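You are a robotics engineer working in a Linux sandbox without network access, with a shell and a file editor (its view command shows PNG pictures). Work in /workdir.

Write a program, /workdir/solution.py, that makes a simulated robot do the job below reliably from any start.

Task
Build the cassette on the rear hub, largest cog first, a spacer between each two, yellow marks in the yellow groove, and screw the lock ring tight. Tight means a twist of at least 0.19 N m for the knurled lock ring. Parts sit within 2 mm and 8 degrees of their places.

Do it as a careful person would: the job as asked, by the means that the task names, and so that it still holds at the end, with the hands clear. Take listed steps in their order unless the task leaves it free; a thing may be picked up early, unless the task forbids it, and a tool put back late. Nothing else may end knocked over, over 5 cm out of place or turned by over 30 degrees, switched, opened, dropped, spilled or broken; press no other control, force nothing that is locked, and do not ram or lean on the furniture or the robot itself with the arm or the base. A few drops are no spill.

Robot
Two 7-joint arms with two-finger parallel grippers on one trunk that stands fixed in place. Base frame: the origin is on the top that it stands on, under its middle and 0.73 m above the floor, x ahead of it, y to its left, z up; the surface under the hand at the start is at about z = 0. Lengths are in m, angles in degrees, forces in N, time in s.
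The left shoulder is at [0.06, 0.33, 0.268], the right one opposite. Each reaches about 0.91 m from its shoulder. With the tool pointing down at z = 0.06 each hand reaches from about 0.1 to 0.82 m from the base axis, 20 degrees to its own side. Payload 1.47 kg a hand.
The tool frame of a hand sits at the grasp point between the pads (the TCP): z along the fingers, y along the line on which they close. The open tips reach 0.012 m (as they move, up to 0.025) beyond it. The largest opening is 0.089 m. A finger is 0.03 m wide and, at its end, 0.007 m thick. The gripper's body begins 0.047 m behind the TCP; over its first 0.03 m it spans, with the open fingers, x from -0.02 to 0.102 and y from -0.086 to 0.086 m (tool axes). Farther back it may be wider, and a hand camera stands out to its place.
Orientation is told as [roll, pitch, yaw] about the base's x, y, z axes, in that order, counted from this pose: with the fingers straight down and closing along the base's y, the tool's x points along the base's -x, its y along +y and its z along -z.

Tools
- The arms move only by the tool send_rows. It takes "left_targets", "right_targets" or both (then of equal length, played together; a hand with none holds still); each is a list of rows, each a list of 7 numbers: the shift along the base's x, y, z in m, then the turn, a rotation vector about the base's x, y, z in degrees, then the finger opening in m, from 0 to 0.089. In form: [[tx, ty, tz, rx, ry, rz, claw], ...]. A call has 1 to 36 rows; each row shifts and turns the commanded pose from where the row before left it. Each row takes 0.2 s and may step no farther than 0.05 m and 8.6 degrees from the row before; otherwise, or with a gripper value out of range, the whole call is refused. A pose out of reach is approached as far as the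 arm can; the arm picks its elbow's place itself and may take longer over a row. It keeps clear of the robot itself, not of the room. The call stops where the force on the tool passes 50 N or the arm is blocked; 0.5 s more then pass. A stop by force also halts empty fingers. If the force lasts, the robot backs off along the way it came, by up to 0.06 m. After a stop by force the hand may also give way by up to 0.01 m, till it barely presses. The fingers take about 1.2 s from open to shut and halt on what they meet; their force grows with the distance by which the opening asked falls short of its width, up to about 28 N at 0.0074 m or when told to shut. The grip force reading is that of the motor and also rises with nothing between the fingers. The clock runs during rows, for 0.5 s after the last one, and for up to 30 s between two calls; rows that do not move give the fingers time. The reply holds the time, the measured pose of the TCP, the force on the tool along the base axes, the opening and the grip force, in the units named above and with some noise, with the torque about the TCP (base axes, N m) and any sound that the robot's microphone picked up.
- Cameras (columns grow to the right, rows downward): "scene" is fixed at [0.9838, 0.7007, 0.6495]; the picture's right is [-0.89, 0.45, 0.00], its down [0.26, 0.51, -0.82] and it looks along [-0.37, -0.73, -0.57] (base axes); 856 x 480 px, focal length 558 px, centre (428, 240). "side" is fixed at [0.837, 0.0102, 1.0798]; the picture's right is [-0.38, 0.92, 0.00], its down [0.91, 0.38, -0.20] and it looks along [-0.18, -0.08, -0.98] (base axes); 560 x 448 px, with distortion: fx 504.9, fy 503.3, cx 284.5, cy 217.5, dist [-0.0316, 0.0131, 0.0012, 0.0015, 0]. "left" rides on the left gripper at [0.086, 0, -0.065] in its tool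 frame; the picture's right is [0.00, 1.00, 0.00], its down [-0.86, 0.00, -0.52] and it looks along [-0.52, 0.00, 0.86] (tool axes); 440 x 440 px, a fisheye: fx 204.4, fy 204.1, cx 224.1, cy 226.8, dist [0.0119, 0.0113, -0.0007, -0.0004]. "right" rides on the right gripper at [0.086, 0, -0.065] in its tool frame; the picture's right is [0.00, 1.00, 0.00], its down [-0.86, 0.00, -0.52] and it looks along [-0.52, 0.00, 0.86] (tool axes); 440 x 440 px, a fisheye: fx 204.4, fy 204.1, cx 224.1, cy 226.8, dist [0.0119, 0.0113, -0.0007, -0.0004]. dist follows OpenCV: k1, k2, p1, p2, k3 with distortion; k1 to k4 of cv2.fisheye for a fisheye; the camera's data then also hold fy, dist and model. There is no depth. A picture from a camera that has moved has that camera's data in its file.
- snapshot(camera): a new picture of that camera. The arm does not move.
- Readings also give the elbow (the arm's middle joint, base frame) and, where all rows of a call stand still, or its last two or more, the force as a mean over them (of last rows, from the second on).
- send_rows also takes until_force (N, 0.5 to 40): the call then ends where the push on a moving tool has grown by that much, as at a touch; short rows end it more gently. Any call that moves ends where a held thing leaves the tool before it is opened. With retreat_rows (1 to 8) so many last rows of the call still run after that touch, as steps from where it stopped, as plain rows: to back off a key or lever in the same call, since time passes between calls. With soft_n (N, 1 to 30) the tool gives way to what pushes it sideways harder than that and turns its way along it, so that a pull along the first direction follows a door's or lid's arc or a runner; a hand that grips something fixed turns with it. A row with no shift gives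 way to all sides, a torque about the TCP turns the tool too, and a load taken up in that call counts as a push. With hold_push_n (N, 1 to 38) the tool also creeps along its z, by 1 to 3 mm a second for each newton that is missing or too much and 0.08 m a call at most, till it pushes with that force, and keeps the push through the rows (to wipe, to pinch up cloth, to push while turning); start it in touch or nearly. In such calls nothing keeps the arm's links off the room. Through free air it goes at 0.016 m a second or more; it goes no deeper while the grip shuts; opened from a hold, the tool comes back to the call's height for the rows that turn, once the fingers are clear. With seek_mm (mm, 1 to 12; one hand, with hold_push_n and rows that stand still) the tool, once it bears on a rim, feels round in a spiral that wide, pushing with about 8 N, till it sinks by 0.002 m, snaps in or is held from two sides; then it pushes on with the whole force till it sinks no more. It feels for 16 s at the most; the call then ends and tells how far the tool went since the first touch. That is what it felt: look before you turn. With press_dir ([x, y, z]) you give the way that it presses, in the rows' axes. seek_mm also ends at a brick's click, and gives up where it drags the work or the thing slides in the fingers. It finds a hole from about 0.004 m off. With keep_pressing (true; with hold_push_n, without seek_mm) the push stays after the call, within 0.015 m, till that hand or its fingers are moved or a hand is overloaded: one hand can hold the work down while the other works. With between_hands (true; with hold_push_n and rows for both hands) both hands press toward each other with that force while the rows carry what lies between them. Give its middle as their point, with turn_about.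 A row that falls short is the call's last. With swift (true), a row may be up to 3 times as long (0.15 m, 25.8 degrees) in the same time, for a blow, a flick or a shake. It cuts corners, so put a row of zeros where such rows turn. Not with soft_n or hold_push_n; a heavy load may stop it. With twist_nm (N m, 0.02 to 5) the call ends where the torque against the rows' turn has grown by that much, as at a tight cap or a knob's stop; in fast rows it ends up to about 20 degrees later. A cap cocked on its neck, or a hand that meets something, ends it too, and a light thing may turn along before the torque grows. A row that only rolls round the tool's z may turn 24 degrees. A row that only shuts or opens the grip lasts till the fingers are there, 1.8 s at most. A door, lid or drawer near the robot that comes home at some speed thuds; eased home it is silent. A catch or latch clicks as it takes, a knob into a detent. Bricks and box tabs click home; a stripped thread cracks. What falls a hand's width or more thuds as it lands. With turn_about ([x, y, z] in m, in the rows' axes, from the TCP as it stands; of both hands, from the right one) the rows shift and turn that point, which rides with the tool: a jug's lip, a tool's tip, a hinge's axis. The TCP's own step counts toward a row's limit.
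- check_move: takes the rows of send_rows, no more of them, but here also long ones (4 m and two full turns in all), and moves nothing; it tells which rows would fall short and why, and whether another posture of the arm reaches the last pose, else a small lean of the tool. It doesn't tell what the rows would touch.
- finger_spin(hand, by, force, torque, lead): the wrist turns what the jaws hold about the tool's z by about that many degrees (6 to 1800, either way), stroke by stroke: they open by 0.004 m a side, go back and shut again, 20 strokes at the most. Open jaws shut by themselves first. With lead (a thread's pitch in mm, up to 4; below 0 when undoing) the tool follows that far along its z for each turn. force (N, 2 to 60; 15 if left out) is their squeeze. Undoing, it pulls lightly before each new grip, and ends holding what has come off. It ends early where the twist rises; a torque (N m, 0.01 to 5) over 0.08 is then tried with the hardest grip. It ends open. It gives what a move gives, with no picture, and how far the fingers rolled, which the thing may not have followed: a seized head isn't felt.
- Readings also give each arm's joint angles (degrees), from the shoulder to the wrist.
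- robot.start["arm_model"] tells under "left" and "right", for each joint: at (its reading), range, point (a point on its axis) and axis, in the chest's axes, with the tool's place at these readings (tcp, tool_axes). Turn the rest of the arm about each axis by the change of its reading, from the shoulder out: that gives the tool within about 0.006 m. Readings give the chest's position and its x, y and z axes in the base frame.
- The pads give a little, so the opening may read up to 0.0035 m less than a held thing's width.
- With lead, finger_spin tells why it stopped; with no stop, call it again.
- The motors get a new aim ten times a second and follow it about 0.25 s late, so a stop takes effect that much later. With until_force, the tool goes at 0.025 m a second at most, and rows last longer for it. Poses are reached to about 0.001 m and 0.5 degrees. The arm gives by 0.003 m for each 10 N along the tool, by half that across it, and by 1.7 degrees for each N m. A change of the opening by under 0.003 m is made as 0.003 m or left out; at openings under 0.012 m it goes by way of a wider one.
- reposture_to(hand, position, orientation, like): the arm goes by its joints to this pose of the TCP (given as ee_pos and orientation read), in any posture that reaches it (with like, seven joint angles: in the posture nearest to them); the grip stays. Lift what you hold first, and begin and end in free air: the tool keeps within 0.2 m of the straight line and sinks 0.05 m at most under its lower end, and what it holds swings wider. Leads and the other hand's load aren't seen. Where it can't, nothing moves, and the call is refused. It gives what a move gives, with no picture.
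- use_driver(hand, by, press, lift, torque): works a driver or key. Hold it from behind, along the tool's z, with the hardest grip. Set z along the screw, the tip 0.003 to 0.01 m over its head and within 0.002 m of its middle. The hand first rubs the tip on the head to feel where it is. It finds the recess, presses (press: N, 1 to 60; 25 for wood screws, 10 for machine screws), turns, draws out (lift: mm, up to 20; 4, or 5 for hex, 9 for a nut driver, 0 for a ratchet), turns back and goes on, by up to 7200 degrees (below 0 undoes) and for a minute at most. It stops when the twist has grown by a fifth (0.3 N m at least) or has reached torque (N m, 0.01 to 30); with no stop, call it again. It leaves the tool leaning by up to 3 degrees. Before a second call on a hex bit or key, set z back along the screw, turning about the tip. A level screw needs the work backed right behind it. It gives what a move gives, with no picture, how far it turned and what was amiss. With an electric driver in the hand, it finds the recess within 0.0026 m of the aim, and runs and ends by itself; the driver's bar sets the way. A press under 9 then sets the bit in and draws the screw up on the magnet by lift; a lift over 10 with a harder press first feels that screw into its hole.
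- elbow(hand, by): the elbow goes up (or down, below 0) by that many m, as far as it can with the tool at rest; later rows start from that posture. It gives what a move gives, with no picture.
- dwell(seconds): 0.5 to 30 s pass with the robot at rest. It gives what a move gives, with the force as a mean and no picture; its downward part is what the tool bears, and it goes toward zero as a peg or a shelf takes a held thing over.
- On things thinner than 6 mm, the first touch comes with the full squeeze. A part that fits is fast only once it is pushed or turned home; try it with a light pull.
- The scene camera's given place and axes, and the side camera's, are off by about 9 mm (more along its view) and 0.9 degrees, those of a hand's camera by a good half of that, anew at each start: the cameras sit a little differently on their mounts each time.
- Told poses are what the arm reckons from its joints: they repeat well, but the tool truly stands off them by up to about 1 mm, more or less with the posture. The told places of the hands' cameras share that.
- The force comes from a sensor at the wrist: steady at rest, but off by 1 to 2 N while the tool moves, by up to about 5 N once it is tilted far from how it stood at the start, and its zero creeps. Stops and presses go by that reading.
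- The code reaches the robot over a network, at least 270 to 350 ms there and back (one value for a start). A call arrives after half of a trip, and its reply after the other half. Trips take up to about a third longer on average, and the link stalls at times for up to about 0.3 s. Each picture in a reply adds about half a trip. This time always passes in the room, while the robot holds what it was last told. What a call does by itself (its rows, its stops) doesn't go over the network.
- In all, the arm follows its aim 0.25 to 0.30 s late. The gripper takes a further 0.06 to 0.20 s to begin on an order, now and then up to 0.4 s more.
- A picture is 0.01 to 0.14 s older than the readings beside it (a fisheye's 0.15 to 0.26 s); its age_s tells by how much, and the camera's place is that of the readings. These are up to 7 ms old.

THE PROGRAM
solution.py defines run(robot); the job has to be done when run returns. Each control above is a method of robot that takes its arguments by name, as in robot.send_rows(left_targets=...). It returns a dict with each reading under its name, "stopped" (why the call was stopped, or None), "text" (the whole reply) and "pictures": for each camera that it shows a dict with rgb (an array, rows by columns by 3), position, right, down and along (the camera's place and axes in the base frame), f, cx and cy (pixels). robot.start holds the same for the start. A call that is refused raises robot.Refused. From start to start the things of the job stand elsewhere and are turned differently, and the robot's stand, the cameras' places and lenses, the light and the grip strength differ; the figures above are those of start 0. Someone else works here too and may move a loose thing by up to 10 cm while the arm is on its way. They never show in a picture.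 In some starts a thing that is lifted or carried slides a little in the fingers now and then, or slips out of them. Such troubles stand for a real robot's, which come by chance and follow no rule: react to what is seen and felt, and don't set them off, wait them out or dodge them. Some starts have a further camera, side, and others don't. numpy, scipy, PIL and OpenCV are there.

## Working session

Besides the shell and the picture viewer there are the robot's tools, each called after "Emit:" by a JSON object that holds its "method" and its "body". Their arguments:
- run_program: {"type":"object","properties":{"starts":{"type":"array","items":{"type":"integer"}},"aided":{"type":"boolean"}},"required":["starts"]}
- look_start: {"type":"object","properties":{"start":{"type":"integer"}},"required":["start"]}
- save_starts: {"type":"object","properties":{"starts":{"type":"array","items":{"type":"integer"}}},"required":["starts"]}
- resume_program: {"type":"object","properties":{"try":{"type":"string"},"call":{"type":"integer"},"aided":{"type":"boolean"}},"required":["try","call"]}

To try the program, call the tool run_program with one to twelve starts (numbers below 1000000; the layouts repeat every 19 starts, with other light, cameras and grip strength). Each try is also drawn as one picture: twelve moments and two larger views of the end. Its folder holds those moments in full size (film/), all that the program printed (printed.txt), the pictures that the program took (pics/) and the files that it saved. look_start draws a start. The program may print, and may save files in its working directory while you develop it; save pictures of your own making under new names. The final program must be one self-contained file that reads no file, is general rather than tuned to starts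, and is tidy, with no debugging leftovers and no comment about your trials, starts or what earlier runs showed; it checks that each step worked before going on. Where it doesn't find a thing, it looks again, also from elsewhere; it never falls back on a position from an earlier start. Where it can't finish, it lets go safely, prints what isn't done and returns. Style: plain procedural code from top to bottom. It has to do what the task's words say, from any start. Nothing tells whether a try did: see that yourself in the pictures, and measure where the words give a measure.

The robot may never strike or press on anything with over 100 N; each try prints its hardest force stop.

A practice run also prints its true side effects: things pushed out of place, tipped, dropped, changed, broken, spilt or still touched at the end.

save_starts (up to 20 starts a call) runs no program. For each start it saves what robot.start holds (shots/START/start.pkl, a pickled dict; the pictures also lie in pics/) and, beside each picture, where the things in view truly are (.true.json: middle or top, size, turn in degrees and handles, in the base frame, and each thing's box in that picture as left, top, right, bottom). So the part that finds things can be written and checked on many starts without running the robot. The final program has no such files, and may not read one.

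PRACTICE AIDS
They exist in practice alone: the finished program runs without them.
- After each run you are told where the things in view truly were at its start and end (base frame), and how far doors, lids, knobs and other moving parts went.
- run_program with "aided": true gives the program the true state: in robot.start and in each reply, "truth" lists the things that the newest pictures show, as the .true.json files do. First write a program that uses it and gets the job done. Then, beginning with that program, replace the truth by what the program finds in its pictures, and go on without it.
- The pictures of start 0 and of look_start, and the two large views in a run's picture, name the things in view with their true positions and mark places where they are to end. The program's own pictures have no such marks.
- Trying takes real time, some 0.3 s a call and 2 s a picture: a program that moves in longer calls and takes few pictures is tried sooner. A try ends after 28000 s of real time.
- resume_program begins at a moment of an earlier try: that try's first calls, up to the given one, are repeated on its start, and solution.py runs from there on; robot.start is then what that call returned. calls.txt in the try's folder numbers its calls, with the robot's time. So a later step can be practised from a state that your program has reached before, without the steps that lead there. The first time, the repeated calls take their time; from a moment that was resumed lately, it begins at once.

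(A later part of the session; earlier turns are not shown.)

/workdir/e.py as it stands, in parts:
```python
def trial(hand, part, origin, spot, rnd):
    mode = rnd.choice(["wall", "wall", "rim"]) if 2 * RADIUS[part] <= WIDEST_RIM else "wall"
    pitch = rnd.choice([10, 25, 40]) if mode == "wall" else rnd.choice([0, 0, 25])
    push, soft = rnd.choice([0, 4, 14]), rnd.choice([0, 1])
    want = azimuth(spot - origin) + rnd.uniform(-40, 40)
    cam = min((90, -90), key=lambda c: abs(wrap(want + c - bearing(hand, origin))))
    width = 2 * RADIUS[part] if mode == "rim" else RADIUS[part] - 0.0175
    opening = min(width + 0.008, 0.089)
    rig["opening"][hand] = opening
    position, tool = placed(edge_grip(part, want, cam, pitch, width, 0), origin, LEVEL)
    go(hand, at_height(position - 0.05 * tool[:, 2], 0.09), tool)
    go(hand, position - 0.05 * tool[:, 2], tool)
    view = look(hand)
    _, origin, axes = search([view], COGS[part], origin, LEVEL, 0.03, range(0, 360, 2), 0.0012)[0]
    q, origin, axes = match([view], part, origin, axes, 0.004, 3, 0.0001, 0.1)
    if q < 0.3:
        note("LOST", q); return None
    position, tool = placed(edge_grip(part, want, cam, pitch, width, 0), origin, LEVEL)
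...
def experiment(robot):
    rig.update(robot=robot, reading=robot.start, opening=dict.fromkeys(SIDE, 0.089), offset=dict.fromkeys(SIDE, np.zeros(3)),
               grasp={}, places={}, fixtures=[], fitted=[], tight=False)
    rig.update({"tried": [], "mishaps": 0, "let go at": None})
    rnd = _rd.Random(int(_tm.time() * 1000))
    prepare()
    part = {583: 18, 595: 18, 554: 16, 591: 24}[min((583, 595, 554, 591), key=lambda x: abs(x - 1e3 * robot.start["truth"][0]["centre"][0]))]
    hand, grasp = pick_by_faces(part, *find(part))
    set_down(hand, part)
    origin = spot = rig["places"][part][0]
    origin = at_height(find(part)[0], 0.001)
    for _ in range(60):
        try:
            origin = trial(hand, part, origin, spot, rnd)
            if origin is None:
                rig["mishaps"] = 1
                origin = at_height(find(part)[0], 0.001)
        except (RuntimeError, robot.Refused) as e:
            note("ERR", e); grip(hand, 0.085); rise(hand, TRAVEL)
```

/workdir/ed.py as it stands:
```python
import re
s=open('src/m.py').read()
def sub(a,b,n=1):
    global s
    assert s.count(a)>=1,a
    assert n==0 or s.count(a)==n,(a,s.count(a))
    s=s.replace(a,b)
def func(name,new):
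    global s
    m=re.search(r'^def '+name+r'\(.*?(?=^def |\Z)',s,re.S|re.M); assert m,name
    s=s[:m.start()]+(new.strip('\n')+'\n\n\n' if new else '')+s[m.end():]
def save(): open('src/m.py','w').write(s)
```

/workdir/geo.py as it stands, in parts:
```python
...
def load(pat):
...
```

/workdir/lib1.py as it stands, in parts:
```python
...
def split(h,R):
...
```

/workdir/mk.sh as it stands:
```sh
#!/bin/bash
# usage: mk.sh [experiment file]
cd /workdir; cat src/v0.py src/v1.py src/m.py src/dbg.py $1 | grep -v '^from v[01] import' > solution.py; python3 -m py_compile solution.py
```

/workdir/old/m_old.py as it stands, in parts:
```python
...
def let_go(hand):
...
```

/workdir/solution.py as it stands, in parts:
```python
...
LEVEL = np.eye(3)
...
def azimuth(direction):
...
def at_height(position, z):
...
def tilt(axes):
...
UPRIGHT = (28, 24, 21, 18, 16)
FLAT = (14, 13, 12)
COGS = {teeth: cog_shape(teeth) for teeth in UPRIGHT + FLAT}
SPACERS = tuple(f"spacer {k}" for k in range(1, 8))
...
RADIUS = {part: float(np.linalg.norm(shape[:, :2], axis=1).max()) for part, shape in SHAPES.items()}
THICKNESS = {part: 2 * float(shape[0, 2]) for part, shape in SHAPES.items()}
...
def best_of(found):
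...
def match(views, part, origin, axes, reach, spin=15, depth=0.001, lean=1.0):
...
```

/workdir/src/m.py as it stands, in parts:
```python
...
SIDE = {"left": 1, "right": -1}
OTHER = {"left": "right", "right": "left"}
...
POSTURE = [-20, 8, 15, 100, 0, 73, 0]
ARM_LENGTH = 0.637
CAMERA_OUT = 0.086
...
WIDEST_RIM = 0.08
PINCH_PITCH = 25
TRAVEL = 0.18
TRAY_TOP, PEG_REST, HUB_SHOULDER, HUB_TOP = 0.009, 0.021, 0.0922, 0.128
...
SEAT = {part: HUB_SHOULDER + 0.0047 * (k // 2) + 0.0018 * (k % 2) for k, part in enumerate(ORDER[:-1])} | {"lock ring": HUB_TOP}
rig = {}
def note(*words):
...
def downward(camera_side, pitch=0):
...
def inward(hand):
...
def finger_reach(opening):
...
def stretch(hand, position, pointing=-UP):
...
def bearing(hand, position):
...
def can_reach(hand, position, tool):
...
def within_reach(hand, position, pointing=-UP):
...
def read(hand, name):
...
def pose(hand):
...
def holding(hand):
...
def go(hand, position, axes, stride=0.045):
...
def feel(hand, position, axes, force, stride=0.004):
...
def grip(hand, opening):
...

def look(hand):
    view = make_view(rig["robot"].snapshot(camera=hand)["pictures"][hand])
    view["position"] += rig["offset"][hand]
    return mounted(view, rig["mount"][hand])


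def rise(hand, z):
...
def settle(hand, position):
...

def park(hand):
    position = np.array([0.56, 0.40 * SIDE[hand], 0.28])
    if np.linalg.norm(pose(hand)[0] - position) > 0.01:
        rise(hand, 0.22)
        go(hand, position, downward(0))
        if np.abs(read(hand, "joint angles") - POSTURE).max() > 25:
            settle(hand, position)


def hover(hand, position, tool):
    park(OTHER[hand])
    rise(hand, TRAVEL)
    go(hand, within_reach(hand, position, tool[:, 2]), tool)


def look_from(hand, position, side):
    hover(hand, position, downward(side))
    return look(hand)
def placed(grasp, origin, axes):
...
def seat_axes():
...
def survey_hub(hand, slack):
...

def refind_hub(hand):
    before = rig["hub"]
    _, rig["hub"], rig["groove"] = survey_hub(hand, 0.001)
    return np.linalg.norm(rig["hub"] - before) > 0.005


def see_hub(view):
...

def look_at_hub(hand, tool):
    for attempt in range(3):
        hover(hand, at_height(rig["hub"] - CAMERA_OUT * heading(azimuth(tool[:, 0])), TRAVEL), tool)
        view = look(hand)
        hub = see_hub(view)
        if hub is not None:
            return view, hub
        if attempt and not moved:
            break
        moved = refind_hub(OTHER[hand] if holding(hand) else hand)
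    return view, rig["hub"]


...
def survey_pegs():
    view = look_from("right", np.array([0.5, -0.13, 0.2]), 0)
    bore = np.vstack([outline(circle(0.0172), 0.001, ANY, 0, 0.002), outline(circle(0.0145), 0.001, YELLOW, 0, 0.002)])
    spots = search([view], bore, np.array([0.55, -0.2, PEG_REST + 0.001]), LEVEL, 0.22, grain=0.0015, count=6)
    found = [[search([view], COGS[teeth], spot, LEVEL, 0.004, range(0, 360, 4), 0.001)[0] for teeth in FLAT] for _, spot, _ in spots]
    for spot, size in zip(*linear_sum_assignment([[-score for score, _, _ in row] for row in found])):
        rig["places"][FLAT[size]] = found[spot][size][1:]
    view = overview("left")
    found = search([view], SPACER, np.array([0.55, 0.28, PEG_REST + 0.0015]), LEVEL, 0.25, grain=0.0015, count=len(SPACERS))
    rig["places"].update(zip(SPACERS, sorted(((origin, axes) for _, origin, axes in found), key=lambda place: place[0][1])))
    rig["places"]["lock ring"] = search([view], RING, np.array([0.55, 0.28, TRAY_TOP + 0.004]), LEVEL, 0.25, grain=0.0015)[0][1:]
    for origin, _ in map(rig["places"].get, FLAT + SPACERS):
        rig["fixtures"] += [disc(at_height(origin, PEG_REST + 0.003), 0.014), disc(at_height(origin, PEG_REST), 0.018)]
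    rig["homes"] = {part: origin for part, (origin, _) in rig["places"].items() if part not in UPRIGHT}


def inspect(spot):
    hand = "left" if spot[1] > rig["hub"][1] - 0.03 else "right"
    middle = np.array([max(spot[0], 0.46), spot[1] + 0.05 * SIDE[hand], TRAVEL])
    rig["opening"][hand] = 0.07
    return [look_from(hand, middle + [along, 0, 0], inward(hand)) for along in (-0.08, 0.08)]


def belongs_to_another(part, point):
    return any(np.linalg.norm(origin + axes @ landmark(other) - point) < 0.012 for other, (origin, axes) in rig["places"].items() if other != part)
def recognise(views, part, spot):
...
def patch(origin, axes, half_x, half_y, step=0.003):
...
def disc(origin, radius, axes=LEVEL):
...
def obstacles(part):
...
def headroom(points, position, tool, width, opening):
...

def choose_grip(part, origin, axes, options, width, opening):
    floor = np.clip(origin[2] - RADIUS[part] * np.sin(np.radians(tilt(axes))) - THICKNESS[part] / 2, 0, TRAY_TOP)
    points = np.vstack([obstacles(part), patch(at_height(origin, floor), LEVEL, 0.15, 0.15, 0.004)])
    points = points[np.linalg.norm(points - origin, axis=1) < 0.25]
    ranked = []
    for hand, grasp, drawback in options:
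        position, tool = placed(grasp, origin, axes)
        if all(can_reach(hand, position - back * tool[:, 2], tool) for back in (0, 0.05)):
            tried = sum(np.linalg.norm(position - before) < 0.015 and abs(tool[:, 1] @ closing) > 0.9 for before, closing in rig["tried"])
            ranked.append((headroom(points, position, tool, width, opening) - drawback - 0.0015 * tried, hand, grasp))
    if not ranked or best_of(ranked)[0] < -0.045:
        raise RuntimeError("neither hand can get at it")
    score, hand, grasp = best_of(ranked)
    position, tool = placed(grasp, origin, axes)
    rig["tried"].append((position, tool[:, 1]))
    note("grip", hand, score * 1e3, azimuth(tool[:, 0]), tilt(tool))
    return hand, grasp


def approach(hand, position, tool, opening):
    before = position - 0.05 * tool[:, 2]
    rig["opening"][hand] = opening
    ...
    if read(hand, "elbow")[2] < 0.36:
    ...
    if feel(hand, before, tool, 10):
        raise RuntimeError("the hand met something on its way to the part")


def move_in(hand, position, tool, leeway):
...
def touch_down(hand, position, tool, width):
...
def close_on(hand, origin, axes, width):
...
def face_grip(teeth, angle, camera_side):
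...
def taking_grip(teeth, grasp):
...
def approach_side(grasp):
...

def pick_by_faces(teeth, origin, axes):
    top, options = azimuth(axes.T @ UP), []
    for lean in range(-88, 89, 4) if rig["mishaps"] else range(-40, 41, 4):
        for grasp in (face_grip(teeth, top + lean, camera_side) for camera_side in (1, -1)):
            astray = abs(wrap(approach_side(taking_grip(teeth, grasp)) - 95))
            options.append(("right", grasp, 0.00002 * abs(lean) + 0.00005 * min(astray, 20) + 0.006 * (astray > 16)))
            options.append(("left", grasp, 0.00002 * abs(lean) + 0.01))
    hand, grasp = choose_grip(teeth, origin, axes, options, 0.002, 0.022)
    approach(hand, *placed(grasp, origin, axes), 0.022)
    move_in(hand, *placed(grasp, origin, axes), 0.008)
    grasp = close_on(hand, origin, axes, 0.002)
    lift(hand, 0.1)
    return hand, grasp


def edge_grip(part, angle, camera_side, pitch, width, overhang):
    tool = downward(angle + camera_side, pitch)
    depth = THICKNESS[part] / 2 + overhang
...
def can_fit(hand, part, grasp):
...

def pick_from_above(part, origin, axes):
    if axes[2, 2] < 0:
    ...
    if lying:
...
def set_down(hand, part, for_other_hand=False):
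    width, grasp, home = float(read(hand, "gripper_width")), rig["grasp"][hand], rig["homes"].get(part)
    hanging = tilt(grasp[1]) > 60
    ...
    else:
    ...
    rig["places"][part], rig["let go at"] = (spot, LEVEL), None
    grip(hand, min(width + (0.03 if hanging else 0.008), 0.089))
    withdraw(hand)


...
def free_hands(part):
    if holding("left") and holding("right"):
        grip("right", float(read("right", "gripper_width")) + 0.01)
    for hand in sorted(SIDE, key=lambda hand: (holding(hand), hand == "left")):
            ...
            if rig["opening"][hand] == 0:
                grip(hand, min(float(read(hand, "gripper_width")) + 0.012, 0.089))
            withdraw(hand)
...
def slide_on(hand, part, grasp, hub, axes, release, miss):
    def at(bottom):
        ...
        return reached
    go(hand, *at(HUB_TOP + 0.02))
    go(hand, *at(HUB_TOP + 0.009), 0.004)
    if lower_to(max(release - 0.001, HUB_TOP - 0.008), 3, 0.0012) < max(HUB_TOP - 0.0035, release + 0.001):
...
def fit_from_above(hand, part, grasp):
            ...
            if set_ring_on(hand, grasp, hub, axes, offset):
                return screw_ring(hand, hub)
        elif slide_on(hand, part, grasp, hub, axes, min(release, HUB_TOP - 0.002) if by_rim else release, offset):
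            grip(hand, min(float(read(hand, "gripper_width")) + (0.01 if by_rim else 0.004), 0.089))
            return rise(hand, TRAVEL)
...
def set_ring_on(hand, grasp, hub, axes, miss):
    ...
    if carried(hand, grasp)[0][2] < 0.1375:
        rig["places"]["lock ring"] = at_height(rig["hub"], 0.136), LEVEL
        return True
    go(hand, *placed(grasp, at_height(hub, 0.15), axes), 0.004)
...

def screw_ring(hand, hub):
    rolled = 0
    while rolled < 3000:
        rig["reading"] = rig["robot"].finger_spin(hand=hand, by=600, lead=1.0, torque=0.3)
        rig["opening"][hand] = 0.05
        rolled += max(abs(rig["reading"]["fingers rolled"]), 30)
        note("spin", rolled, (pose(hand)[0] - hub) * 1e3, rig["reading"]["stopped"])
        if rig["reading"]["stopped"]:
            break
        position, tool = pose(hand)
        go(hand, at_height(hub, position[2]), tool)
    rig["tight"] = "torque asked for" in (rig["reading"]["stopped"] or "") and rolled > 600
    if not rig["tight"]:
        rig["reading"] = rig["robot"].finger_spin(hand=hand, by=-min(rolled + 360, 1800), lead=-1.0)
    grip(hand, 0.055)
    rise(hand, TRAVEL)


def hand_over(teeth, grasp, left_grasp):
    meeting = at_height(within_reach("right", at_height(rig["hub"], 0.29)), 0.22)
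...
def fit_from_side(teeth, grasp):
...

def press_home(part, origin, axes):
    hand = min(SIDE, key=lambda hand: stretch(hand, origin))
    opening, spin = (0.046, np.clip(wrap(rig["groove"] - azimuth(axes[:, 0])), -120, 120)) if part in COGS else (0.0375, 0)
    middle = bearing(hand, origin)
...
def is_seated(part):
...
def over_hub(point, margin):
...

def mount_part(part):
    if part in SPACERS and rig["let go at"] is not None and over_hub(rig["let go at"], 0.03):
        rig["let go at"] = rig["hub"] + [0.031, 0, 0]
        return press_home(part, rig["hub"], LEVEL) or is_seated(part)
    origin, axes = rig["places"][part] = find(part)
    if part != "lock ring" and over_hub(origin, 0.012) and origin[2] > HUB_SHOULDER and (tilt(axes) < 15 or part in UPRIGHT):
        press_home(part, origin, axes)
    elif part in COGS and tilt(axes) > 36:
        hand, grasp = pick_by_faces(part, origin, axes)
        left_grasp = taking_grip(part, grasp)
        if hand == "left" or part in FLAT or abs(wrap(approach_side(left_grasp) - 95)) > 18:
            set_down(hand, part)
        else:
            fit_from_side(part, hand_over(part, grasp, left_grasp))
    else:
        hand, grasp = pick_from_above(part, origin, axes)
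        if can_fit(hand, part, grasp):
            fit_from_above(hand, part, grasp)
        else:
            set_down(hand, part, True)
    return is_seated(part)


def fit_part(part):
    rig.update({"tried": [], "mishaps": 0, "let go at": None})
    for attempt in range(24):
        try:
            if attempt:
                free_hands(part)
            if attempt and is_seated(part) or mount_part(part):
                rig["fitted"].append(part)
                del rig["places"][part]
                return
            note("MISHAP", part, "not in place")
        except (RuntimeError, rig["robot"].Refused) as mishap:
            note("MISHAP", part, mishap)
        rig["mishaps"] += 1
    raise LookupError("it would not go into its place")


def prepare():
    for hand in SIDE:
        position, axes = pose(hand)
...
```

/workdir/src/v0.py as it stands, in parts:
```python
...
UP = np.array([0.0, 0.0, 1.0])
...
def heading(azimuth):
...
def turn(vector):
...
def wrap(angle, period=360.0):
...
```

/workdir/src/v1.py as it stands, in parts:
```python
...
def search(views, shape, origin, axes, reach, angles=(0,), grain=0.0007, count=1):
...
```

```bash
cd /workdir && awk '/INJECT/{f=1} f' runs/023_start30/log.txt | head -44 | grep -v "elbow" | cut -c1-130; python3 tr.py runs/023_start30 209 219 | cut -c1-150; python3 pv.py 3 440 023_start30/s047 023_start30/s048 023_start30/s049
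```

```text
[256s c123 p33] INJECT right 1 7
[259s c124 p33] SLIP? None 0.0 22.9 [ 0.53 -0.29  0.28]
[261s c125 p33] MISHAP 24 the part slipped out of the right hand
[268s c129 p34] hub 0.845 [-0.95 -0.72 -0.  ]
[268s c129 p34] seated 24 0.125 [-1.08 -0.39  3.25] 1.38 1.34
[274s c133 p36] find 24 0.172 [ 0.74 -4.71  7.38] 89.73
[274s c133 p36]   seed 24 [ 573.25 -300.42   78.  ] 0.644 [ 559.92 -291.54   61.55] 49.39
[274s c133 p36] grip right -15.13 -125.20 59.47
[302s c136 p36] moved in 7.68 True
[304s c137 p36] closed right 0.0021 [-3.3 -1.   2.9]
[318s c142 p37] shown 0.696 [-2.76  2.77 -0.  ] -0.171
[326s c145 p37] moved in 0.242 False
[328s c146 p37] closed left 0.0017 [-1.1 -3.  -0.8]
[350s c154 p38] hub 0.759 [-0.5  -0.98 -0.  ]
[350s c154 p38] over 0.775 [ 0.35 -0.73  1.1 ] [ 0.46 -0.15  0.51]
[356s c157 p38] lower 120.00 120.32 False [-1.2 -4.8 -0.6]
[358s c158 p38] lower 104.90 105.56 False [-1.3 -3.   0. ]
[376s c166 p39] hub 0.914 [-1.12 -0.04 -0.  ]
[376s c166 p39] seated 24 0.766 [0.07 0.33 0.67] 0.337 0.875
[387s c172 p41] find spacer 2 0.937 [ 0.04  0.47 -0.05] 0.267
[387s c172 p41] grip left 1.04 -80.00 0.267
[395s c175 p42] before grip 0.95 [-0.14 -0.15 -0.04] 
[399s c176 p42] moved in -0.0322 False
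[401s c177 p42] closed left 0.0416 [-0.5 -0.1  0.5]
[407s c181 p43] hub 0.983 [0.02 0.66 0.  ]
[407s c181 p43] in hand 0.794 [-0.5   0.51 -0.18] [ 0.06 -0.79 -0.01]
[407s c181 p43] release 5.21 103.91
[414s c184 p43] lower 120.00 125.59 True [-0.8  0.4  0.3]
[419s c188 p44] hub 1.00 [-0.49  0.59 -0.  ]
[419s c188 p44] in hand 0.758 [0.13 0.24 0.34] [-0.3  -0.23 -0.  ]
[419s c188 p44] release 4.87 103.57
[426s c191 p44] lower 120.00 124.85 True [-1.   0.5  0.3]
[430s c195 p45] hub 0.966 [-0.32  0.13 -0.  ]
[430s c195 p45] in hand 0.739 [ 0.78 -0.76  0.1 ] [ 0.   -0.33 -0.  ]
[430s c195 p45] release 4.77 103.47
[439s c198 p45] lower 120.00 120.04 False [-0.2  0.1  0.2]
[441s c199 p45] lower 102.47 103.35 False [-0.5  0.9  0.6]
[445s c203 p46] seated spacer 2 1.00
[456s c209 p48] find 21 0.332 [ 0.49  0.64 -6.42] 87.81
[456s c209 p48] grip right 1.60 92.15 20.11
[467s c212 p48] moved in -0.114 False
c210 right n=3 t=458.8 ee_=[0.6882,-0.26,0.19] o -2 -20 -88 for=[0.4,-0.6,-0.2] gri=0.0216 fin=0.1 J 10 40 5 68 -23 80 -72 E 0.28 -0.29 0.46
c211 right n=14 t=463.2 ee_=[0.6884,-0.2577,0.1395] o -2 -20 -88 for=[0.0,-0.7,0.0] gri=0.0216 fin=0.1 J 10 42 5 72 -24 74 -70 E 0.29 -0.28 0.45
c212 right n=13 t=466.6 ee_=[0.6864,-0.276,0.0908] o -3 -20 -88 for=[0.3,-0.5,0.1] gri=0.0216 fin=0.1 J 8 44 5 77 -24 68 -69 E 0.30 -0.29 0.44
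c213 right n=1 t=468.3 ee_=[0.6869,-0.276,0.091] o -2 -20 -89 for=[-0.1,0.0,0.2] gri=0.0021 fin=23.9 J 8 44 5 77 -24 68 -68 E 0.30 -0.29 0.44
c214 right n=7 t=470.7 ee_=[0.6869,-0.2762,0.1165] o -2 -20 -88 for=[0.3,-0.5,-6.0] gri=0.0023 fin=24.4 J 8 42 5 76 -24 70 -70 E 0.29 -0.29 0.45
c215 right n=4 t=473.1 ee_=[0.6871,-0.2766,0.2798] o -3 -20 -88 for=[0.3,-0.9,-6.0] gri=0.0023 fin=24.1 J 10 40 5 53 -22 94 -78 E 0.28 -0.29 0.46
c216 left n=23 t=478.7 ee_=[0.6131,0.1188,0.2195] o -75 -90 -10 for=[-1.1,-2.6,-1.0] gri=0.0265 fin=0.1 J -19 34 18 107 85 81 41 E 0.26 0.38 0.48
c217 right n=13 t=482.6 ee_=[0.6237,-0.0237,0.2664] o -0 -0 -175 for=[0.4,-0.4,-5.8] gri=0.0023 fin=24.8 J 28 37 1 59 0 84 24 E 0.25 -0.23 0.47
c219 left n=13 t=486.6 ee_=[0.6095,0.1683,0.2194] o -34 -90 -51 for=[-1.0,-2.9,-1.0] gri=0.0265 fin=0.1 J -23 34 16 107 81 86 41 E 0.25 0.40 0.48
```

View /workdir/v/a.png

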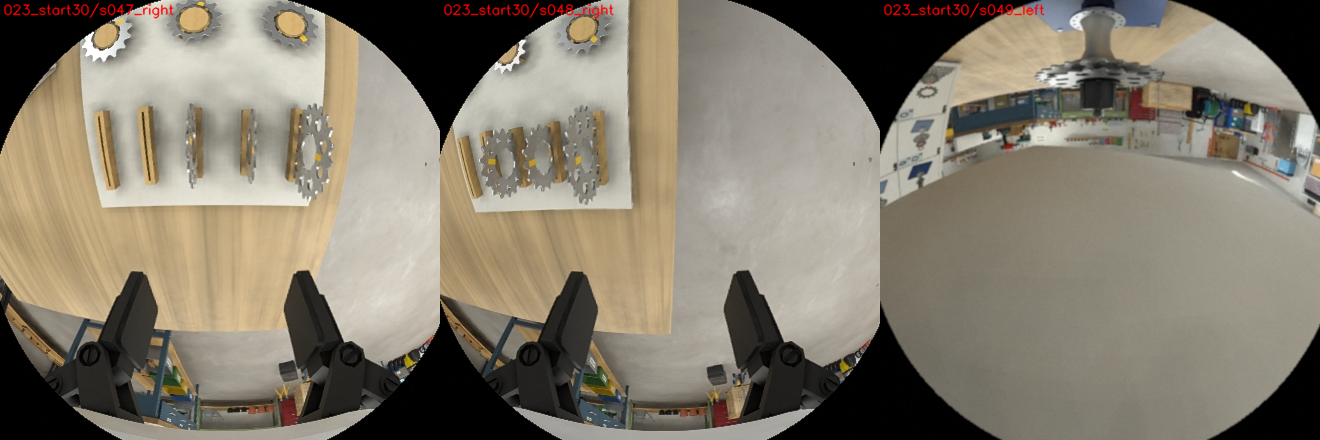

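```bash
cd /workdir && python3 - <<'EOF'
import glob,pickle,re,numpy as np
np.set_printoptions(precision=1,suppress=True,linewidth=200)
out=[]
for d in sorted(glob.glob('runs/02[23]_*')):
    calls=[]
    with open(d+'/calls.pkl','rb') as f:
        try:
            while True: calls.append(pickle.load(f))
        except EOFError: pass
    for i,(n,k,r) in enumerate(calls):
        if n=='send_rows' and k.get('until_force')==15 and i+1<len(calls):
            h='left' if 'left_targets' in k else 'right'
            j=i-1
            while j>0 and calls[j][1].get('until_force')!=10: j-=1
            base=calls[j][2][h+'_force'][2]
            out.append((r[h+'_gripper_width'],r[h+'_force'][2]-base,calls[i+1][2][h+'_force'][2]-base,d[5:]))
for name,lo,hi in (('faces',0.001,0.005),('spacer',0.041,0.043),('ring',0.039,0.0405),('flat',0.05,0.065)):
    a=np.array([o[1:3] for o in out if lo<o[0]<hi]); print(name,len(a),np.percentile(a,[0,1,5,50,95,100],axis=0).T)
print([o for o in out if min(o[1:3])<-1.8])
A=[]
for d in sorted(glob.glob('runs/02[23]_*')):
    seen=set()
    for l in open(d+'/log.txt'):
        m=re.search(r'find (28|24|21|18|16) (\S+) \[(.*)\] (\S+)',l)
        if m and m[1] not in seen:
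            seen.add(m[1]); A.append([int(m[1]),float(m[2]),*map(float,m[3].split()),float(m[4])])
A=np.array(A)
np.set_printoptions(precision=2)
for t in (28,24,21,18,16):
    a=A[A[:,0]==t]; print(t,len(a),'q',np.percentile(a[:,1],[0,10,50,100]),'|x|',np.percentile(abs(a[:,2]),[50,90,100]),'|y|',np.percentile(abs(a[:,3]),[50,90,100]),'z',np.percentile(a[:,4],[0,10,50,90,100]),'tilt',np.percentile(a[:,5],[0,10,50]))
EOF
grep -h " shown " runs/02[23]_*/log.txt | cut -d']' -f2- | awk '{print $2}' | sort -n | head -8 | tr '\n' ' '
```

```text
faces 108 [[-6.  -1.8 -1.5 -0.8 -0.1  0.1]
 [-6.  -2.1 -1.7 -0.9 -0.1  0.1]]
spacer 143 [[-3.8 -3.2 -0.7 -0.2  0.1  0.3]
 [-4.2 -2.7 -0.8 -0.3  0.1  0.4]]
ring 28 [[-4.8 -3.8 -1.  -0.4  4.4  4.7]
 [-0.9 -0.8 -0.7 -0.5  0.5  1.3]]
flat 50 [[-0.9 -0.9 -0.7 -0.3  0.   0.2]
 [-1.  -1.  -0.9 -0.3  0.1  0.2]]
[(0.0016, -1.8, -2.1, '022_start34'), (0.0023, -6.0, -6.0, '023_start30'), (0.0032, -1.3, -2.0, '023_start30'), (0.0416, -3.8000000000000003, -4.199999999999999, '023_start45'), (0.04, -4.8, -0.5999999999999999, '023_start45'), (0.0015, -1.4000000000000001, -2.0999999999999996, '023_start49'), (0.0417, -2.8000000000000003, 0.1, '023_start50'), (0.0417, -2.5999999999999996, -0.09999999999999998, '023_start50'), (0.0417, -3.5, -3.5999999999999996, '023_start50')]
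28 24 q [0.39 0.49 0.6  0.68] |x| [0.56 1.04 1.4 ] |y| [0.25 0.77 1.07] z [-0.57  0.08  1.11  1.75  2.34] tilt [89.83 89.86 89.93]
24 23 q [0.43 0.47 0.58 0.64] |x| [0.37 0.79 0.94] |y| [0.24 0.77 0.83] z [-0.55  0.16  0.95  1.78  2.52] tilt [89.57 89.73 89.9 ]
21 23 q [0.29 0.34 0.57 0.64] |x| [0.43 0.84 1.3 ] |y| [0.64 1.53 3.01] z [-6.42 -3.59  0.5   1.83  6.29] tilt [87.81 89.46 89.85]
18 20 q [0.13 0.37 0.52 0.58] |x| [0.25 0.6  0.72] |y| [0.35 0.65 4.45] z [-11.24  -0.17   0.72   2.18   7.35] tilt [88.43 89.39 89.72]
16 17 q [0.41 0.44 0.52 0.61] |x| [0.21 0.71 1.05] |y| [0.29 0.72 0.89] z [-0.42 -0.22  0.69  2.06  5.62] tilt [88.15 88.81 89.51]
0.0457 0.456 0.562 0.568 0.583 0.598 0.615 0.632 
```

```bash
cd /workdir && awk '/INJECT left 2 8/{f=1} f' runs/023_start52/log.txt | head -24 | cut -c1-130; python3 pv.py 4 330 023_start52/s054:220,120,70 023_start52/s055:220,200,70 023_start52/s056:220,200,70 023_start52/s057:220,200,200
```

```text
[510s c239 p52] INJECT left 2 8
[515s c241 p52] lower 120.00 135.84 True [0.5 0.5 0.1]
[517s c243 p52] SLIP? stopped in row 1 (left hand): the held thing left the tool; the commanded pose is now the measured one 0.0 1
[519s c244 p52] MISHAP spacer 3 the part slipped out of the left hand
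[528s c249 p53] seated spacer 3 0.0984
[531s c251 p54] hub 0.983 [-2.23 -0.23 -0.  ]
[538s c253 p54] press 0 [ 0.55  1.14 17.88]
[544s c254 p54]  slid [-0.05 -0.46 11.87] [-0.9  1.7  5.7] None
[546s c255 p54] pressed -3.53 [-3.5  0.7  9.4]
[548s c256 p54] go miss left [-0.3  1.  -6.7] 0.1 [0.58 0.09 0.18] 0.518
[551s c259 p55] seated spacer 3 0.16
[551s c259 p55] MISHAP spacer 3 not in place
[558s c263 p56] seated spacer 3 0.279
[563s c267 p58] find spacer 3 0.211 [-0.32  1.73 -0.46] 0.21
[563s c267 p58]   seed spacer 3 [677.18 272.72  10.  ] 0.31 [676.38 270.79  10.67] 26.55
[563s c267 p58]   seed spacer 3 [599.18 259.52  22.  ] 0.302 [596.24 255.61  15.88] 42.01
[563s c267 p58]   seed spacer 3 [619.58 312.32  66.  ] 0.266 [620.07 320.1   64.81] 14.48
[563s c267 p58]   seed spacer 3 [645.98 330.32  62.  ] 0.248 [646.18 331.02  62.9 ] 20.42
[581s c271 p60]   seed spacer 3 [550.38 103.89  66.  ] 0.214 [550.18 103.83  65.65] 14.57
[581s c271 p60]   seed spacer 3 [594.78  96.69  78.  ] 0.253 [595.99  94.1   75.73] 40.27
[581s c271 p60]   seed spacer 3 [579.18  94.29 118.  ] 0.323 [579.59  91.36 111.61] 28.27
[581s c271 p60]   seed spacer 3 [587.58  70.29 106.  ] 0.224 [593.34  65.46 108.61] 41.30
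[598s c275 p62]   seed spacer 3 [578.8  94.  110. ] 0.337 [587.35  86.08 110.09] 53.87
[598s c275 p62]   seed spacer 3 [552.4  82.  102. ] 0.198 [551.74  81.79 101.73] 7.13
```

View /workdir/v/a.png

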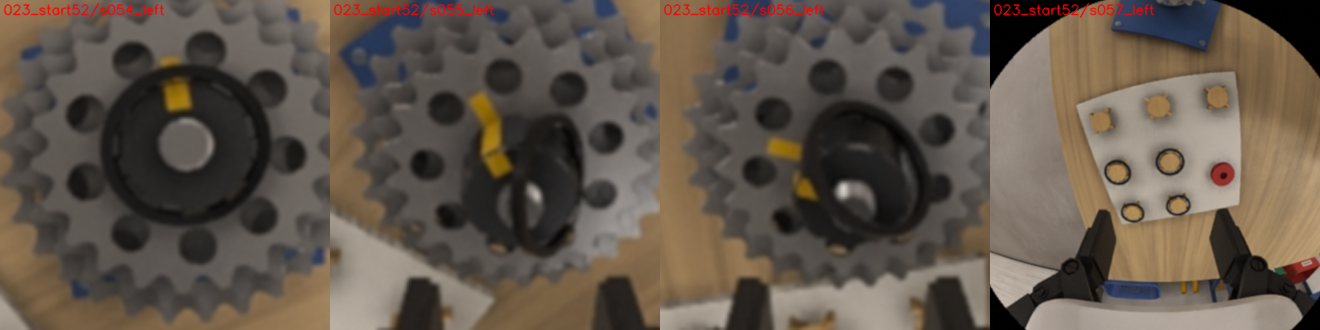

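```bash
cd /workdir && cp src/m.py old/m023.py && cp e.py old/e_pinch2.py && python3 - <<'EOF'
from ed import *
import ed
sub("PINCH_PITCH = 25\n", "RING_GRIP = 0.1555\n")
func("park", '''
def park(hand):
    position = np.array([0.56, 0.40 * SIDE[hand], 0.28])
    if np.linalg.norm(pose(hand)[0] - position) > 0.01:
        rise(hand, 0.26 if wrist_flipped(hand) else 0.22)
        if not wrist_flipped(hand):
            go(hand, position, downward(0))
        if np.abs(read(hand, "joint angles") - POSTURE).max() > 25:
            settle(hand, position)
''')
sub('''def park(hand):''', '''def wrist_flipped(hand):
    return read(hand, "joint angles")[5] < 0


def park(hand):''')
func("hover", '''
def hover(hand, position, tool):
    park(OTHER[hand])
    if wrist_flipped(hand) and not holding(hand):
        park(hand)
    rise(hand, TRAVEL)
    go(hand, within_reach(hand, position, tool[:, 2]), tool)
''')
func("refind_hub", '''
def refind_hub(hand):
    _, rig["hub"], rig["groove"] = survey_hub(hand, 0.001)
''')
func("look_at_hub", '''
def look_at_hub(hand, tool):
    for again in (False, True):
        if again:
            refind_hub(OTHER[hand] if holding(hand) else hand)
        hover(hand, at_height(rig["hub"] - CAMERA_OUT * heading(azimuth(tool[:, 0])), TRAVEL), tool)
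        view = look(hand)
        hub = see_hub(view)
        if hub is not None:
            return view, hub
    return view, rig["hub"]
''')
sub('''    for origin, _ in map(rig["places"].get, FLAT + SPACERS):
        rig["fixtures"] += [disc(at_height(origin, PEG_REST + 0.003), 0.014), disc(at_height(origin, PEG_REST), 0.018)]
''', '''    for origin, _ in map(rig["places"].get, FLAT + SPACERS):
        rig["fixtures"] += [disc(at_height(origin, PEG_REST + 0.003), 0.014), disc(at_height(origin, PEG_REST), 0.016)]
    pegs = np.array([origin[:2] @ [1, 1j] for _, origin, _ in found])
    steps = (pegs[:, None] - pegs).ravel()
    rows = np.degrees(np.angle((steps[np.abs(steps) < 0.09] ** 4).sum())) / 4
    for _, origin, _ in found:
        rig["fixtures"] += [patch(at_height(origin, PEG_REST), turn((rows + arm) * UP), 0.024, 0.001) for arm in (45, 135)]
''')
func("inspect", '''
def inspect(spot):
    hand = "left" if spot[1] > rig["hub"][1] - 0.03 else "right"
    middle = np.array([max(spot[0], 0.46), spot[1] + 0.05 * SIDE[hand], TRAVEL])
    rig["opening"][hand] = 0.07
    beyond = stretch(hand, middle + [0.05, 0, 0]) < ARM_LENGTH
    return [look_from(hand, middle + [along, 0, 0], inward(hand)) for along in ((-0.08, 0.08) if beyond else (-0.13, -0.05))]
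''')
func("find", '''
def find(part, lost_at):
    origin, axes = rig["places"][part]
    views = inspect(origin)
    upright = tilt(axes) > 85
    quality, *place = match(views, part, origin, axes, 0.01, 15, 0.002, 0.3 if upright else 2)
    note("find", part, quality, (place[0] - origin) * 1e3, tilt(place[1]))
    likely = quality > (0.3 if upright else 0.5 if part in COGS else 0.7)
    if likely and (quality > 0.7 or not rig["mishaps"]):
        return place
    place = recognise(views, part, origin) or likely and place
    start = origin if lost_at is None else lost_at
    grid = [np.array([x, y, 0]) for x in (0.42, 0.55, 0.68) for y in np.arange(-0.52, 0.53, 0.13)]
    for spot in [start, *sorted(grid, key=lambda spot: np.linalg.norm((spot - start)[:2]))]:
        place = place or recognise(inspect(spot), part, spot)
    if not place:
        raise LookupError("it is nowhere to be seen")
    return place
''')
func("choose_grip", '''
def choose_grip(part, origin, axes, options, clearance):
    floor = np.clip(origin[2] - RADIUS[part] * np.sin(np.radians(tilt(axes))) - THICKNESS[part] / 2, 0, TRAY_TOP)
    points = np.vstack([obstacles(part), patch(at_height(origin, floor), LEVEL, 0.15, 0.15, 0.004)])
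    points = points[np.linalg.norm(points - origin, axis=1) < 0.25]
    ranked = []
    for hand, grasp, width, drawback in options:
        position, tool = placed(grasp, origin, axes)
        if all(can_reach(hand, position - back * tool[:, 2], tool) for back in (0, 0.05)):
            tried = sum(np.linalg.norm(position - before) < 0.015 and abs(tool[:, 1] @ closing) > 0.9 for before, closing in rig["tried"])
            ranked.append((headroom(points, position, tool, width, width + clearance) - drawback - 0.0015 * tried, hand, grasp, width))
    if not ranked or best_of(ranked)[0] < -0.045:
        raise RuntimeError("neither hand can get at it")
    score, hand, grasp, width = best_of(ranked)
    position, tool = placed(grasp, origin, axes)
    rig["tried"].append((position, tool[:, 1]))
    note("grip", hand, score * 1e3, azimuth(tool[:, 0]), tilt(tool), width * 1e3)
    return hand, grasp, width
''')
sub('''    rig["opening"][hand] = opening
    hover(hand, at_height(before, max''', '''    rig["opening"][hand] = min(opening, 0.089)
    hover(hand, at_height(before, max''')
sub('''        raise RuntimeError("the hand met something on its way to the part")
''', '''        raise RuntimeError("the hand met something on its way to the part")
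    rig["tare"] = read(hand, "force")[2]
''')
func("lift", '''
def lift(hand, part, clearance):
    position, tool = pose(hand)
    for height in (0.025, 0.05):
        stuck = feel(hand, position + height * UP, tool, 15)
        note("weight", rig["tare"] - read(hand, "force")[2])
        if stuck or rig["tare"] - read(hand, "force")[2] > (3.2 if part in UPRIGHT else 2):
            feel(hand, position, tool, 20)
            let_go(hand, 0.012)
            raise RuntimeError("the part does not come free")
    rise(hand, TRAVEL + clearance)
''')
sub('''def look(hand):''', '''def let_go(hand, clearance):
    grip(hand, min(float(read(hand, "gripper_width")) + clearance, 0.089))


def look(hand):''')
func("pick_by_faces", '''
def pick_by_faces(teeth, origin, axes):
    if tilt(axes) > 85:
        axes = turn(np.degrees(np.cross(axes[:, 2], heading(azimuth(axes[:, 2]))))) @ axes
    top, options = azimuth(axes.T @ UP), []
    for lean in range(-88, 89, 4) if rig["mishaps"] else range(-40, 41, 4):
        for grasp in (face_grip(teeth, top + lean, camera_side) for camera_side in (1, -1)):
            astray = abs(wrap(approach_side(taking_grip(teeth, grasp)) - 95))
            options.append(("right", grasp, 0.002, 0.00002 * abs(lean) + 0.00005 * min(astray, 20) + 0.006 * (astray > 16)))
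            options.append(("left", grasp, 0.002, 0.00002 * abs(lean) + 0.01))
    hand, grasp, width = choose_grip(teeth, origin, axes, options, 0.02)
    approach(hand, *placed(grasp, origin, axes), width + 0.02)
    move_in(hand, *placed(grasp, origin, axes), 0.008)
    grasp = close_on(hand, origin, axes, width)
    lift(hand, teeth, 0.1)
    return hand, grasp
''')
func("pick_from_above", '''
def grips_from_above(part, axes, lying):
    across, wall = 2 * RADIUS[part], RADIUS[part] - 0.0175
    overhang = -0.001 if part == "lock ring" else 0 if lying else 0.004 if part in COGS or part == SPACERS[-1] else 0.005
    kinds = [(across, 0)] if part not in COGS else [(across, 25), (wall, 40)] if lying else [(across, 0), (across, 25), (wall, 25)]
    angles = (np.arange(part) + 0.5) * 360 / part if part in COGS else range(0, 180, 10)
    options = []
    for (width, pitch), angle, camera_side, hand in product(kinds, angles, (90, -90), SIDE):
        if width <= WIDEST_RIM:
            grasp = edge_grip(part, angle, camera_side, pitch, width, overhang)
            sides = [azimuth(turned @ grasp[1][:, 0]) for turned in ([axes, seat_axes()] if part in COGS else [axes])]
            awkward = sum(abs(wrap(side - inward(hand) / 2)) ** 2 for side in sides) / 180 ** 2 + pitch / 15 + (width == wall)
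            options.append((hand, grasp, width, 0.001 * awkward + 0.002 * stretch(hand, rig["places"][part][0]) + 0.005 * (not can_fit(hand, part, grasp))))
    return options


def pick_from_above(part, origin, axes):
    if axes[2, 2] < 0:
        axes = axes @ np.diag([1, -1, -1])
    lying = tilt(axes) < 4 and origin[2] < PEG_REST - 0.005 and part != "lock ring"
    if lying:
        axes = turn(azimuth(axes[:, 0]) * UP)
    clearance = 0.008 if lying or part in UPRIGHT else 0.014
    hand, grasp, width = choose_grip(part, origin, axes, grips_from_above(part, axes, lying), clearance)
    approach(hand, *placed(grasp, origin, axes), width + clearance)
    quality, seen, seen_axes = match([look(hand)], part, origin, axes, 0.005, 3, 0.0003, 0.1)
    note("before grip", quality, (seen - origin) * 1e3, "lying" * int(lying))
    if quality < 0.25:
        raise RuntimeError("the part is no longer there")
    if lying:
        touch_down(hand, *placed(grasp, seen, axes), width)
    else:
        move_in(hand, *placed(grasp, seen, axes), 0.003)
    grasp = close_on(hand, seen, seen_axes, width)
    lift(hand, part, 0.01 + 2 * RADIUS[part] * np.sin(np.radians(tilt(axes))))
    return hand, grasp
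''')
sub('''    width, grasp, home = float(read(hand, "gripper_width")), rig["grasp"][hand], rig["homes"].get(part)''', '''    grasp, home = rig["grasp"][hand], rig["homes"].get(part)''')
sub('''    grip(hand, min(width + (0.03 if hanging else 0.008), 0.089))''', '''    let_go(hand, 0.03 if hanging else 0.008)''')
sub('''        grip("right", float(read("right", "gripper_width")) + 0.01)''', '''        let_go("right", 0.01)''')
sub('''                grip(hand, min(float(read(hand, "gripper_width")) + 0.012, 0.089))''', '''                let_go(hand, 0.012)''')
sub('''            grip(hand, min(float(read(hand, "gripper_width")) + (0.01 if by_rim else 0.004), 0.089))''', '''            let_go(hand, 0.01 if by_rim else 0.004)''')
sub('''    go(hand, *at(HUB_TOP + 0.02))
''', '''    if feel(hand, *at(HUB_TOP + 0.02), 12):
        raise RuntimeError("the hand met something on its way to the hub")
''')
sub('''        rig["places"]["lock ring"] = at_height(rig["hub"], 0.136), LEVEL
''', '''        rig["places"]["lock ring"], rig["screwed"] = (at_height(rig["hub"], 0.135), LEVEL), 0
''')
func("screw_ring", '''
def screw_ring(hand, hub):
    tool = downward(azimuth(pose(hand)[1][:, 0]))
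    for by in (240, 480, 480, 480, 480, 480):
        rig["reading"] = rig["robot"].finger_spin(hand=hand, by=by, lead=1.0, torque=0.3)
        rig["opening"][hand] = 0.052
        rig["screwed"] += abs(rig["reading"]["fingers rolled"])
        stopped = rig["reading"]["stopped"] or ""
        note("spin", rig["screwed"], (pose(hand)[0] - hub) * 1e3, read(hand, "orientation"), stopped)
        if stopped:
            break
        go(hand, ring_grip(hub), tool)
    rig["tight"] = "torque asked for" in stopped and rig["screwed"] > 600
    if not rig["tight"] and "nothing" not in stopped:
        rig["reading"] = rig["robot"].finger_spin(hand=hand, by=-min(rig["screwed"] + 360, 1800), lead=-1.0)
        rig["screwed"] = 0
    grip(hand, 0.055)
    rise(hand, TRAVEL)
''')
sub('''def screw_ring(hand, hub):''', '''def ring_grip(hub):
    return at_height(hub, RING_GRIP - 0.001 * np.clip(rig["screwed"] / 360 - 1, 0, 1.5))


def screw_ring(hand, hub):''')
sub('''def press_home(part, origin, axes):
    hand = min(SIDE, key=lambda hand: stretch(hand, origin))
''', '''def nearer_hand(position):
    return min(SIDE, key=lambda hand: stretch(hand, position))


def screw_ring_further(origin):
    hand = nearer_hand(origin)
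    tool = downward(bearing(hand, origin))
    approach(hand, ring_grip(origin), tool, 0.055)
    move_in(hand, ring_grip(origin), tool, 0.003)
    screw_ring(hand, origin)


def refit_spacer(part):
    hand, width = nearer_hand(rig["hub"]), 2 * RADIUS[part]
    middle = bearing(hand, rig["hub"])
    _, hub = look_at_hub(hand, downward(middle))
    position = at_height(hub, max(HUB_TOP - 0.005, SEAT[part] + 0.002) + finger_reach(width))
    for tool in (downward(middle + side) for side in (0, 60, -60)):
        approach(hand, position, tool, 0.07)
        move_in(hand, position, tool, 0.003)
        note("feel for spacer", grip(hand, width - 0.004))
        if read(hand, "gripper_width") > width - 0.001:
            grasp = close_on(hand, at_height(hub, HUB_TOP + THICKNESS[part] / 2), LEVEL, width)
            lift(hand, part, 0.03)
            fit_from_above(hand, part, grasp)
            return True
        grip(hand, 0.07)
    return press_home(part, rig["hub"], LEVEL)


def press_home(part, origin, axes):
    hand = nearer_hand(origin)
''')
func("mount_part", '''
def mount_part(part):
    lost_at, rig["let go at"] = rig["let go at"], None
    if part in SPACERS and lost_at is not None and over_hub(lost_at, 0.03) and refit_spacer(part):
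        return
    origin, axes = rig["places"][part] = find(part, lost_at)
    if rig["screwed"] and over_hub(origin, 0.005):
        screw_ring_further(origin)
    elif part != "lock ring" and over_hub(origin, 0.012) and origin[2] > HUB_SHOULDER and (tilt(axes) < 15 or part in UPRIGHT):
        press_home(part, origin, axes)
    elif part in COGS and tilt(axes) > 36:
        hand, grasp = pick_by_faces(part, origin, axes)
        left_grasp = taking_grip(part, grasp)
        if hand == "left" or part in FLAT or abs(wrap(approach_side(left_grasp) - 95)) > 18:
            set_down(hand, part)
        else:
            fit_from_side(part, hand_over(part, grasp, left_grasp))
    else:
        hand, grasp = pick_from_above(part, origin, axes)
        if can_fit(hand, part, grasp):
            fit_from_above(hand, part, grasp)
        else:
            set_down(hand, part, True)
''')
func("fit_part", '''
def fit_part(part):
    rig.update({"tried": [], "mishaps": 0, "let go at": None})
    for attempt in range(24):
        try:
            if attempt:
                free_hands(part)
            if not attempt or not is_seated(part):
                mount_part(part)
                if not is_seated(part):
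                    raise RuntimeError("it is not in its place")
            rig["fitted"].append(part)
            del rig["places"][part]
            return
        except (RuntimeError, rig["robot"].Refused) as mishap:
            note("MISHAP", part, mishap)
            rig["mishaps"] += 1
    raise LookupError("it would not go into its place")
''')
sub("fitted=[], tight=False)", "fitted=[], screwed=0, tight=False)")
save()
s=open('src/v0.py').read()
open('src/v0.py','w').write("from itertools import product\n\n"+s if 'itertools' not in s else s)
EOF
echo "DROPS = 0.0" > e.py; ./mk.sh e.py; grep -n "PINCH_PITCH" solution.py; cat > names.py <<'EOF'
import ast,builtins,sys
t=ast.parse(open(sys.argv[1]).read())
defined=set(dir(builtins))
for n in ast.walk(t):
    if isinstance(n,(ast.FunctionDef,ast.ClassDef)): defined.add(n.name)
    elif isinstance(n,ast.arg): defined.add(n.arg)
    elif isinstance(n,ast.Name) and isinstance(n.ctx,ast.Store): defined.add(n.id)
    elif isinstance(n,ast.alias): defined.add((n.asname or n.name).split('.')[0])
    elif isinstance(n,ast.ExceptHandler) and n.name: defined.add(n.name)
used={n.id for n in ast.walk(t) if isinstance(n,ast.Name) and isinstance(n.ctx,ast.Load)}
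print('undefined',used-defined)
top={n.name for n in t.body if isinstance(n,ast.FunctionDef)}|{x.id for n in t.body if isinstance(n,ast.Assign) for g in n.targets for x in ast.walk(g) if isinstance(x,ast.Name)}
print('unused',top-used)
import symtable
st=symtable.symtable(open(sys.argv[1]).read(),'x','exec'); G={s.get_name() for s in st.get_symbols() if s.is_assigned() or s.is_imported() or s.is_namespace()}|set(dir(builtins))
def walk(x):
    for s in x.get_symbols():
        if s.is_global() and s.get_name() not in G: print('global?',x.get_name(),s.get_name())
        if x.get_type()=='function' and s.is_local() and not s.is_referenced() and s.get_name()!='_' and not any(s.get_name() in c.get_identifiers() for c in x.get_children()): print('unused local',x.get_name(),s.get_name())
    for c in x.get_children(): walk(c)
walk(st)
EOF
python3 names.py solution.py
```

```text
undefined set()
unused set()
unused local genexpr .0
unused local fit hidden
unused local genexpr .0
unused local genexpr .0
unused local search patch
unused local scene x
unused local genexpr .0
unused local round_spots views
unused local round_spots part
unused local round_spots centre
unused local round_spots reach
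unused local genexpr .0
unused local pose_around seed
unused local pose_around spins
unused local pose_around depths
unused local pose_around reach
unused local genexpr .0
unused local genexpr .0
unused local scene x
unused local genexpr .0
unused local note words
unused local survey_rack face
unused local survey_rack seen
unused local survey_pegs rows
unused local genexpr .0
unused local genexpr .0
unused local genexpr .0
unused local genexpr .0
unused local genexpr .0
unused local genexpr .0
unused local genexpr .0
unused local genexpr .0
unused local genexpr .0
unused local genexpr .0
unused local genexpr .0
unused local genexpr .0
unused local genexpr .0
unused local genexpr .0
unused local genexpr .0
```

```bash
cd /workdir && cat > e.py <<'EOF'
DROPS = 0.05
_slide_on, _dropped, _rnd = slide_on, set(), _rd.Random(int(_tm.time() * 1000) + 7)
def slide_on(hand, part, grasp, hub, axes, release, miss):
    if part in SPACERS and part not in _dropped and _rnd.random() < 0.25:
        _dropped.add(part)
        off = _rnd.uniform(0.001, 0.006) * heading(_rnd.uniform(0, 360))
        position, tool = placed(grasp, at_height(hub + off, _rnd.uniform(0.14, 0.155)), axes)
        go(hand, position, tool); grip(hand, 0.05); go(hand, at_height(position, 0.19), tool); grip(hand, 0)
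        note("INJECT at hub", off * 1e3)
        rig["let go at"] = position
        raise RuntimeError("dropped at hub")
    return _slide_on(hand, part, grasp, hub, axes, release, miss)
EOF
./mk.sh e.py
```

```text
(no output)
```

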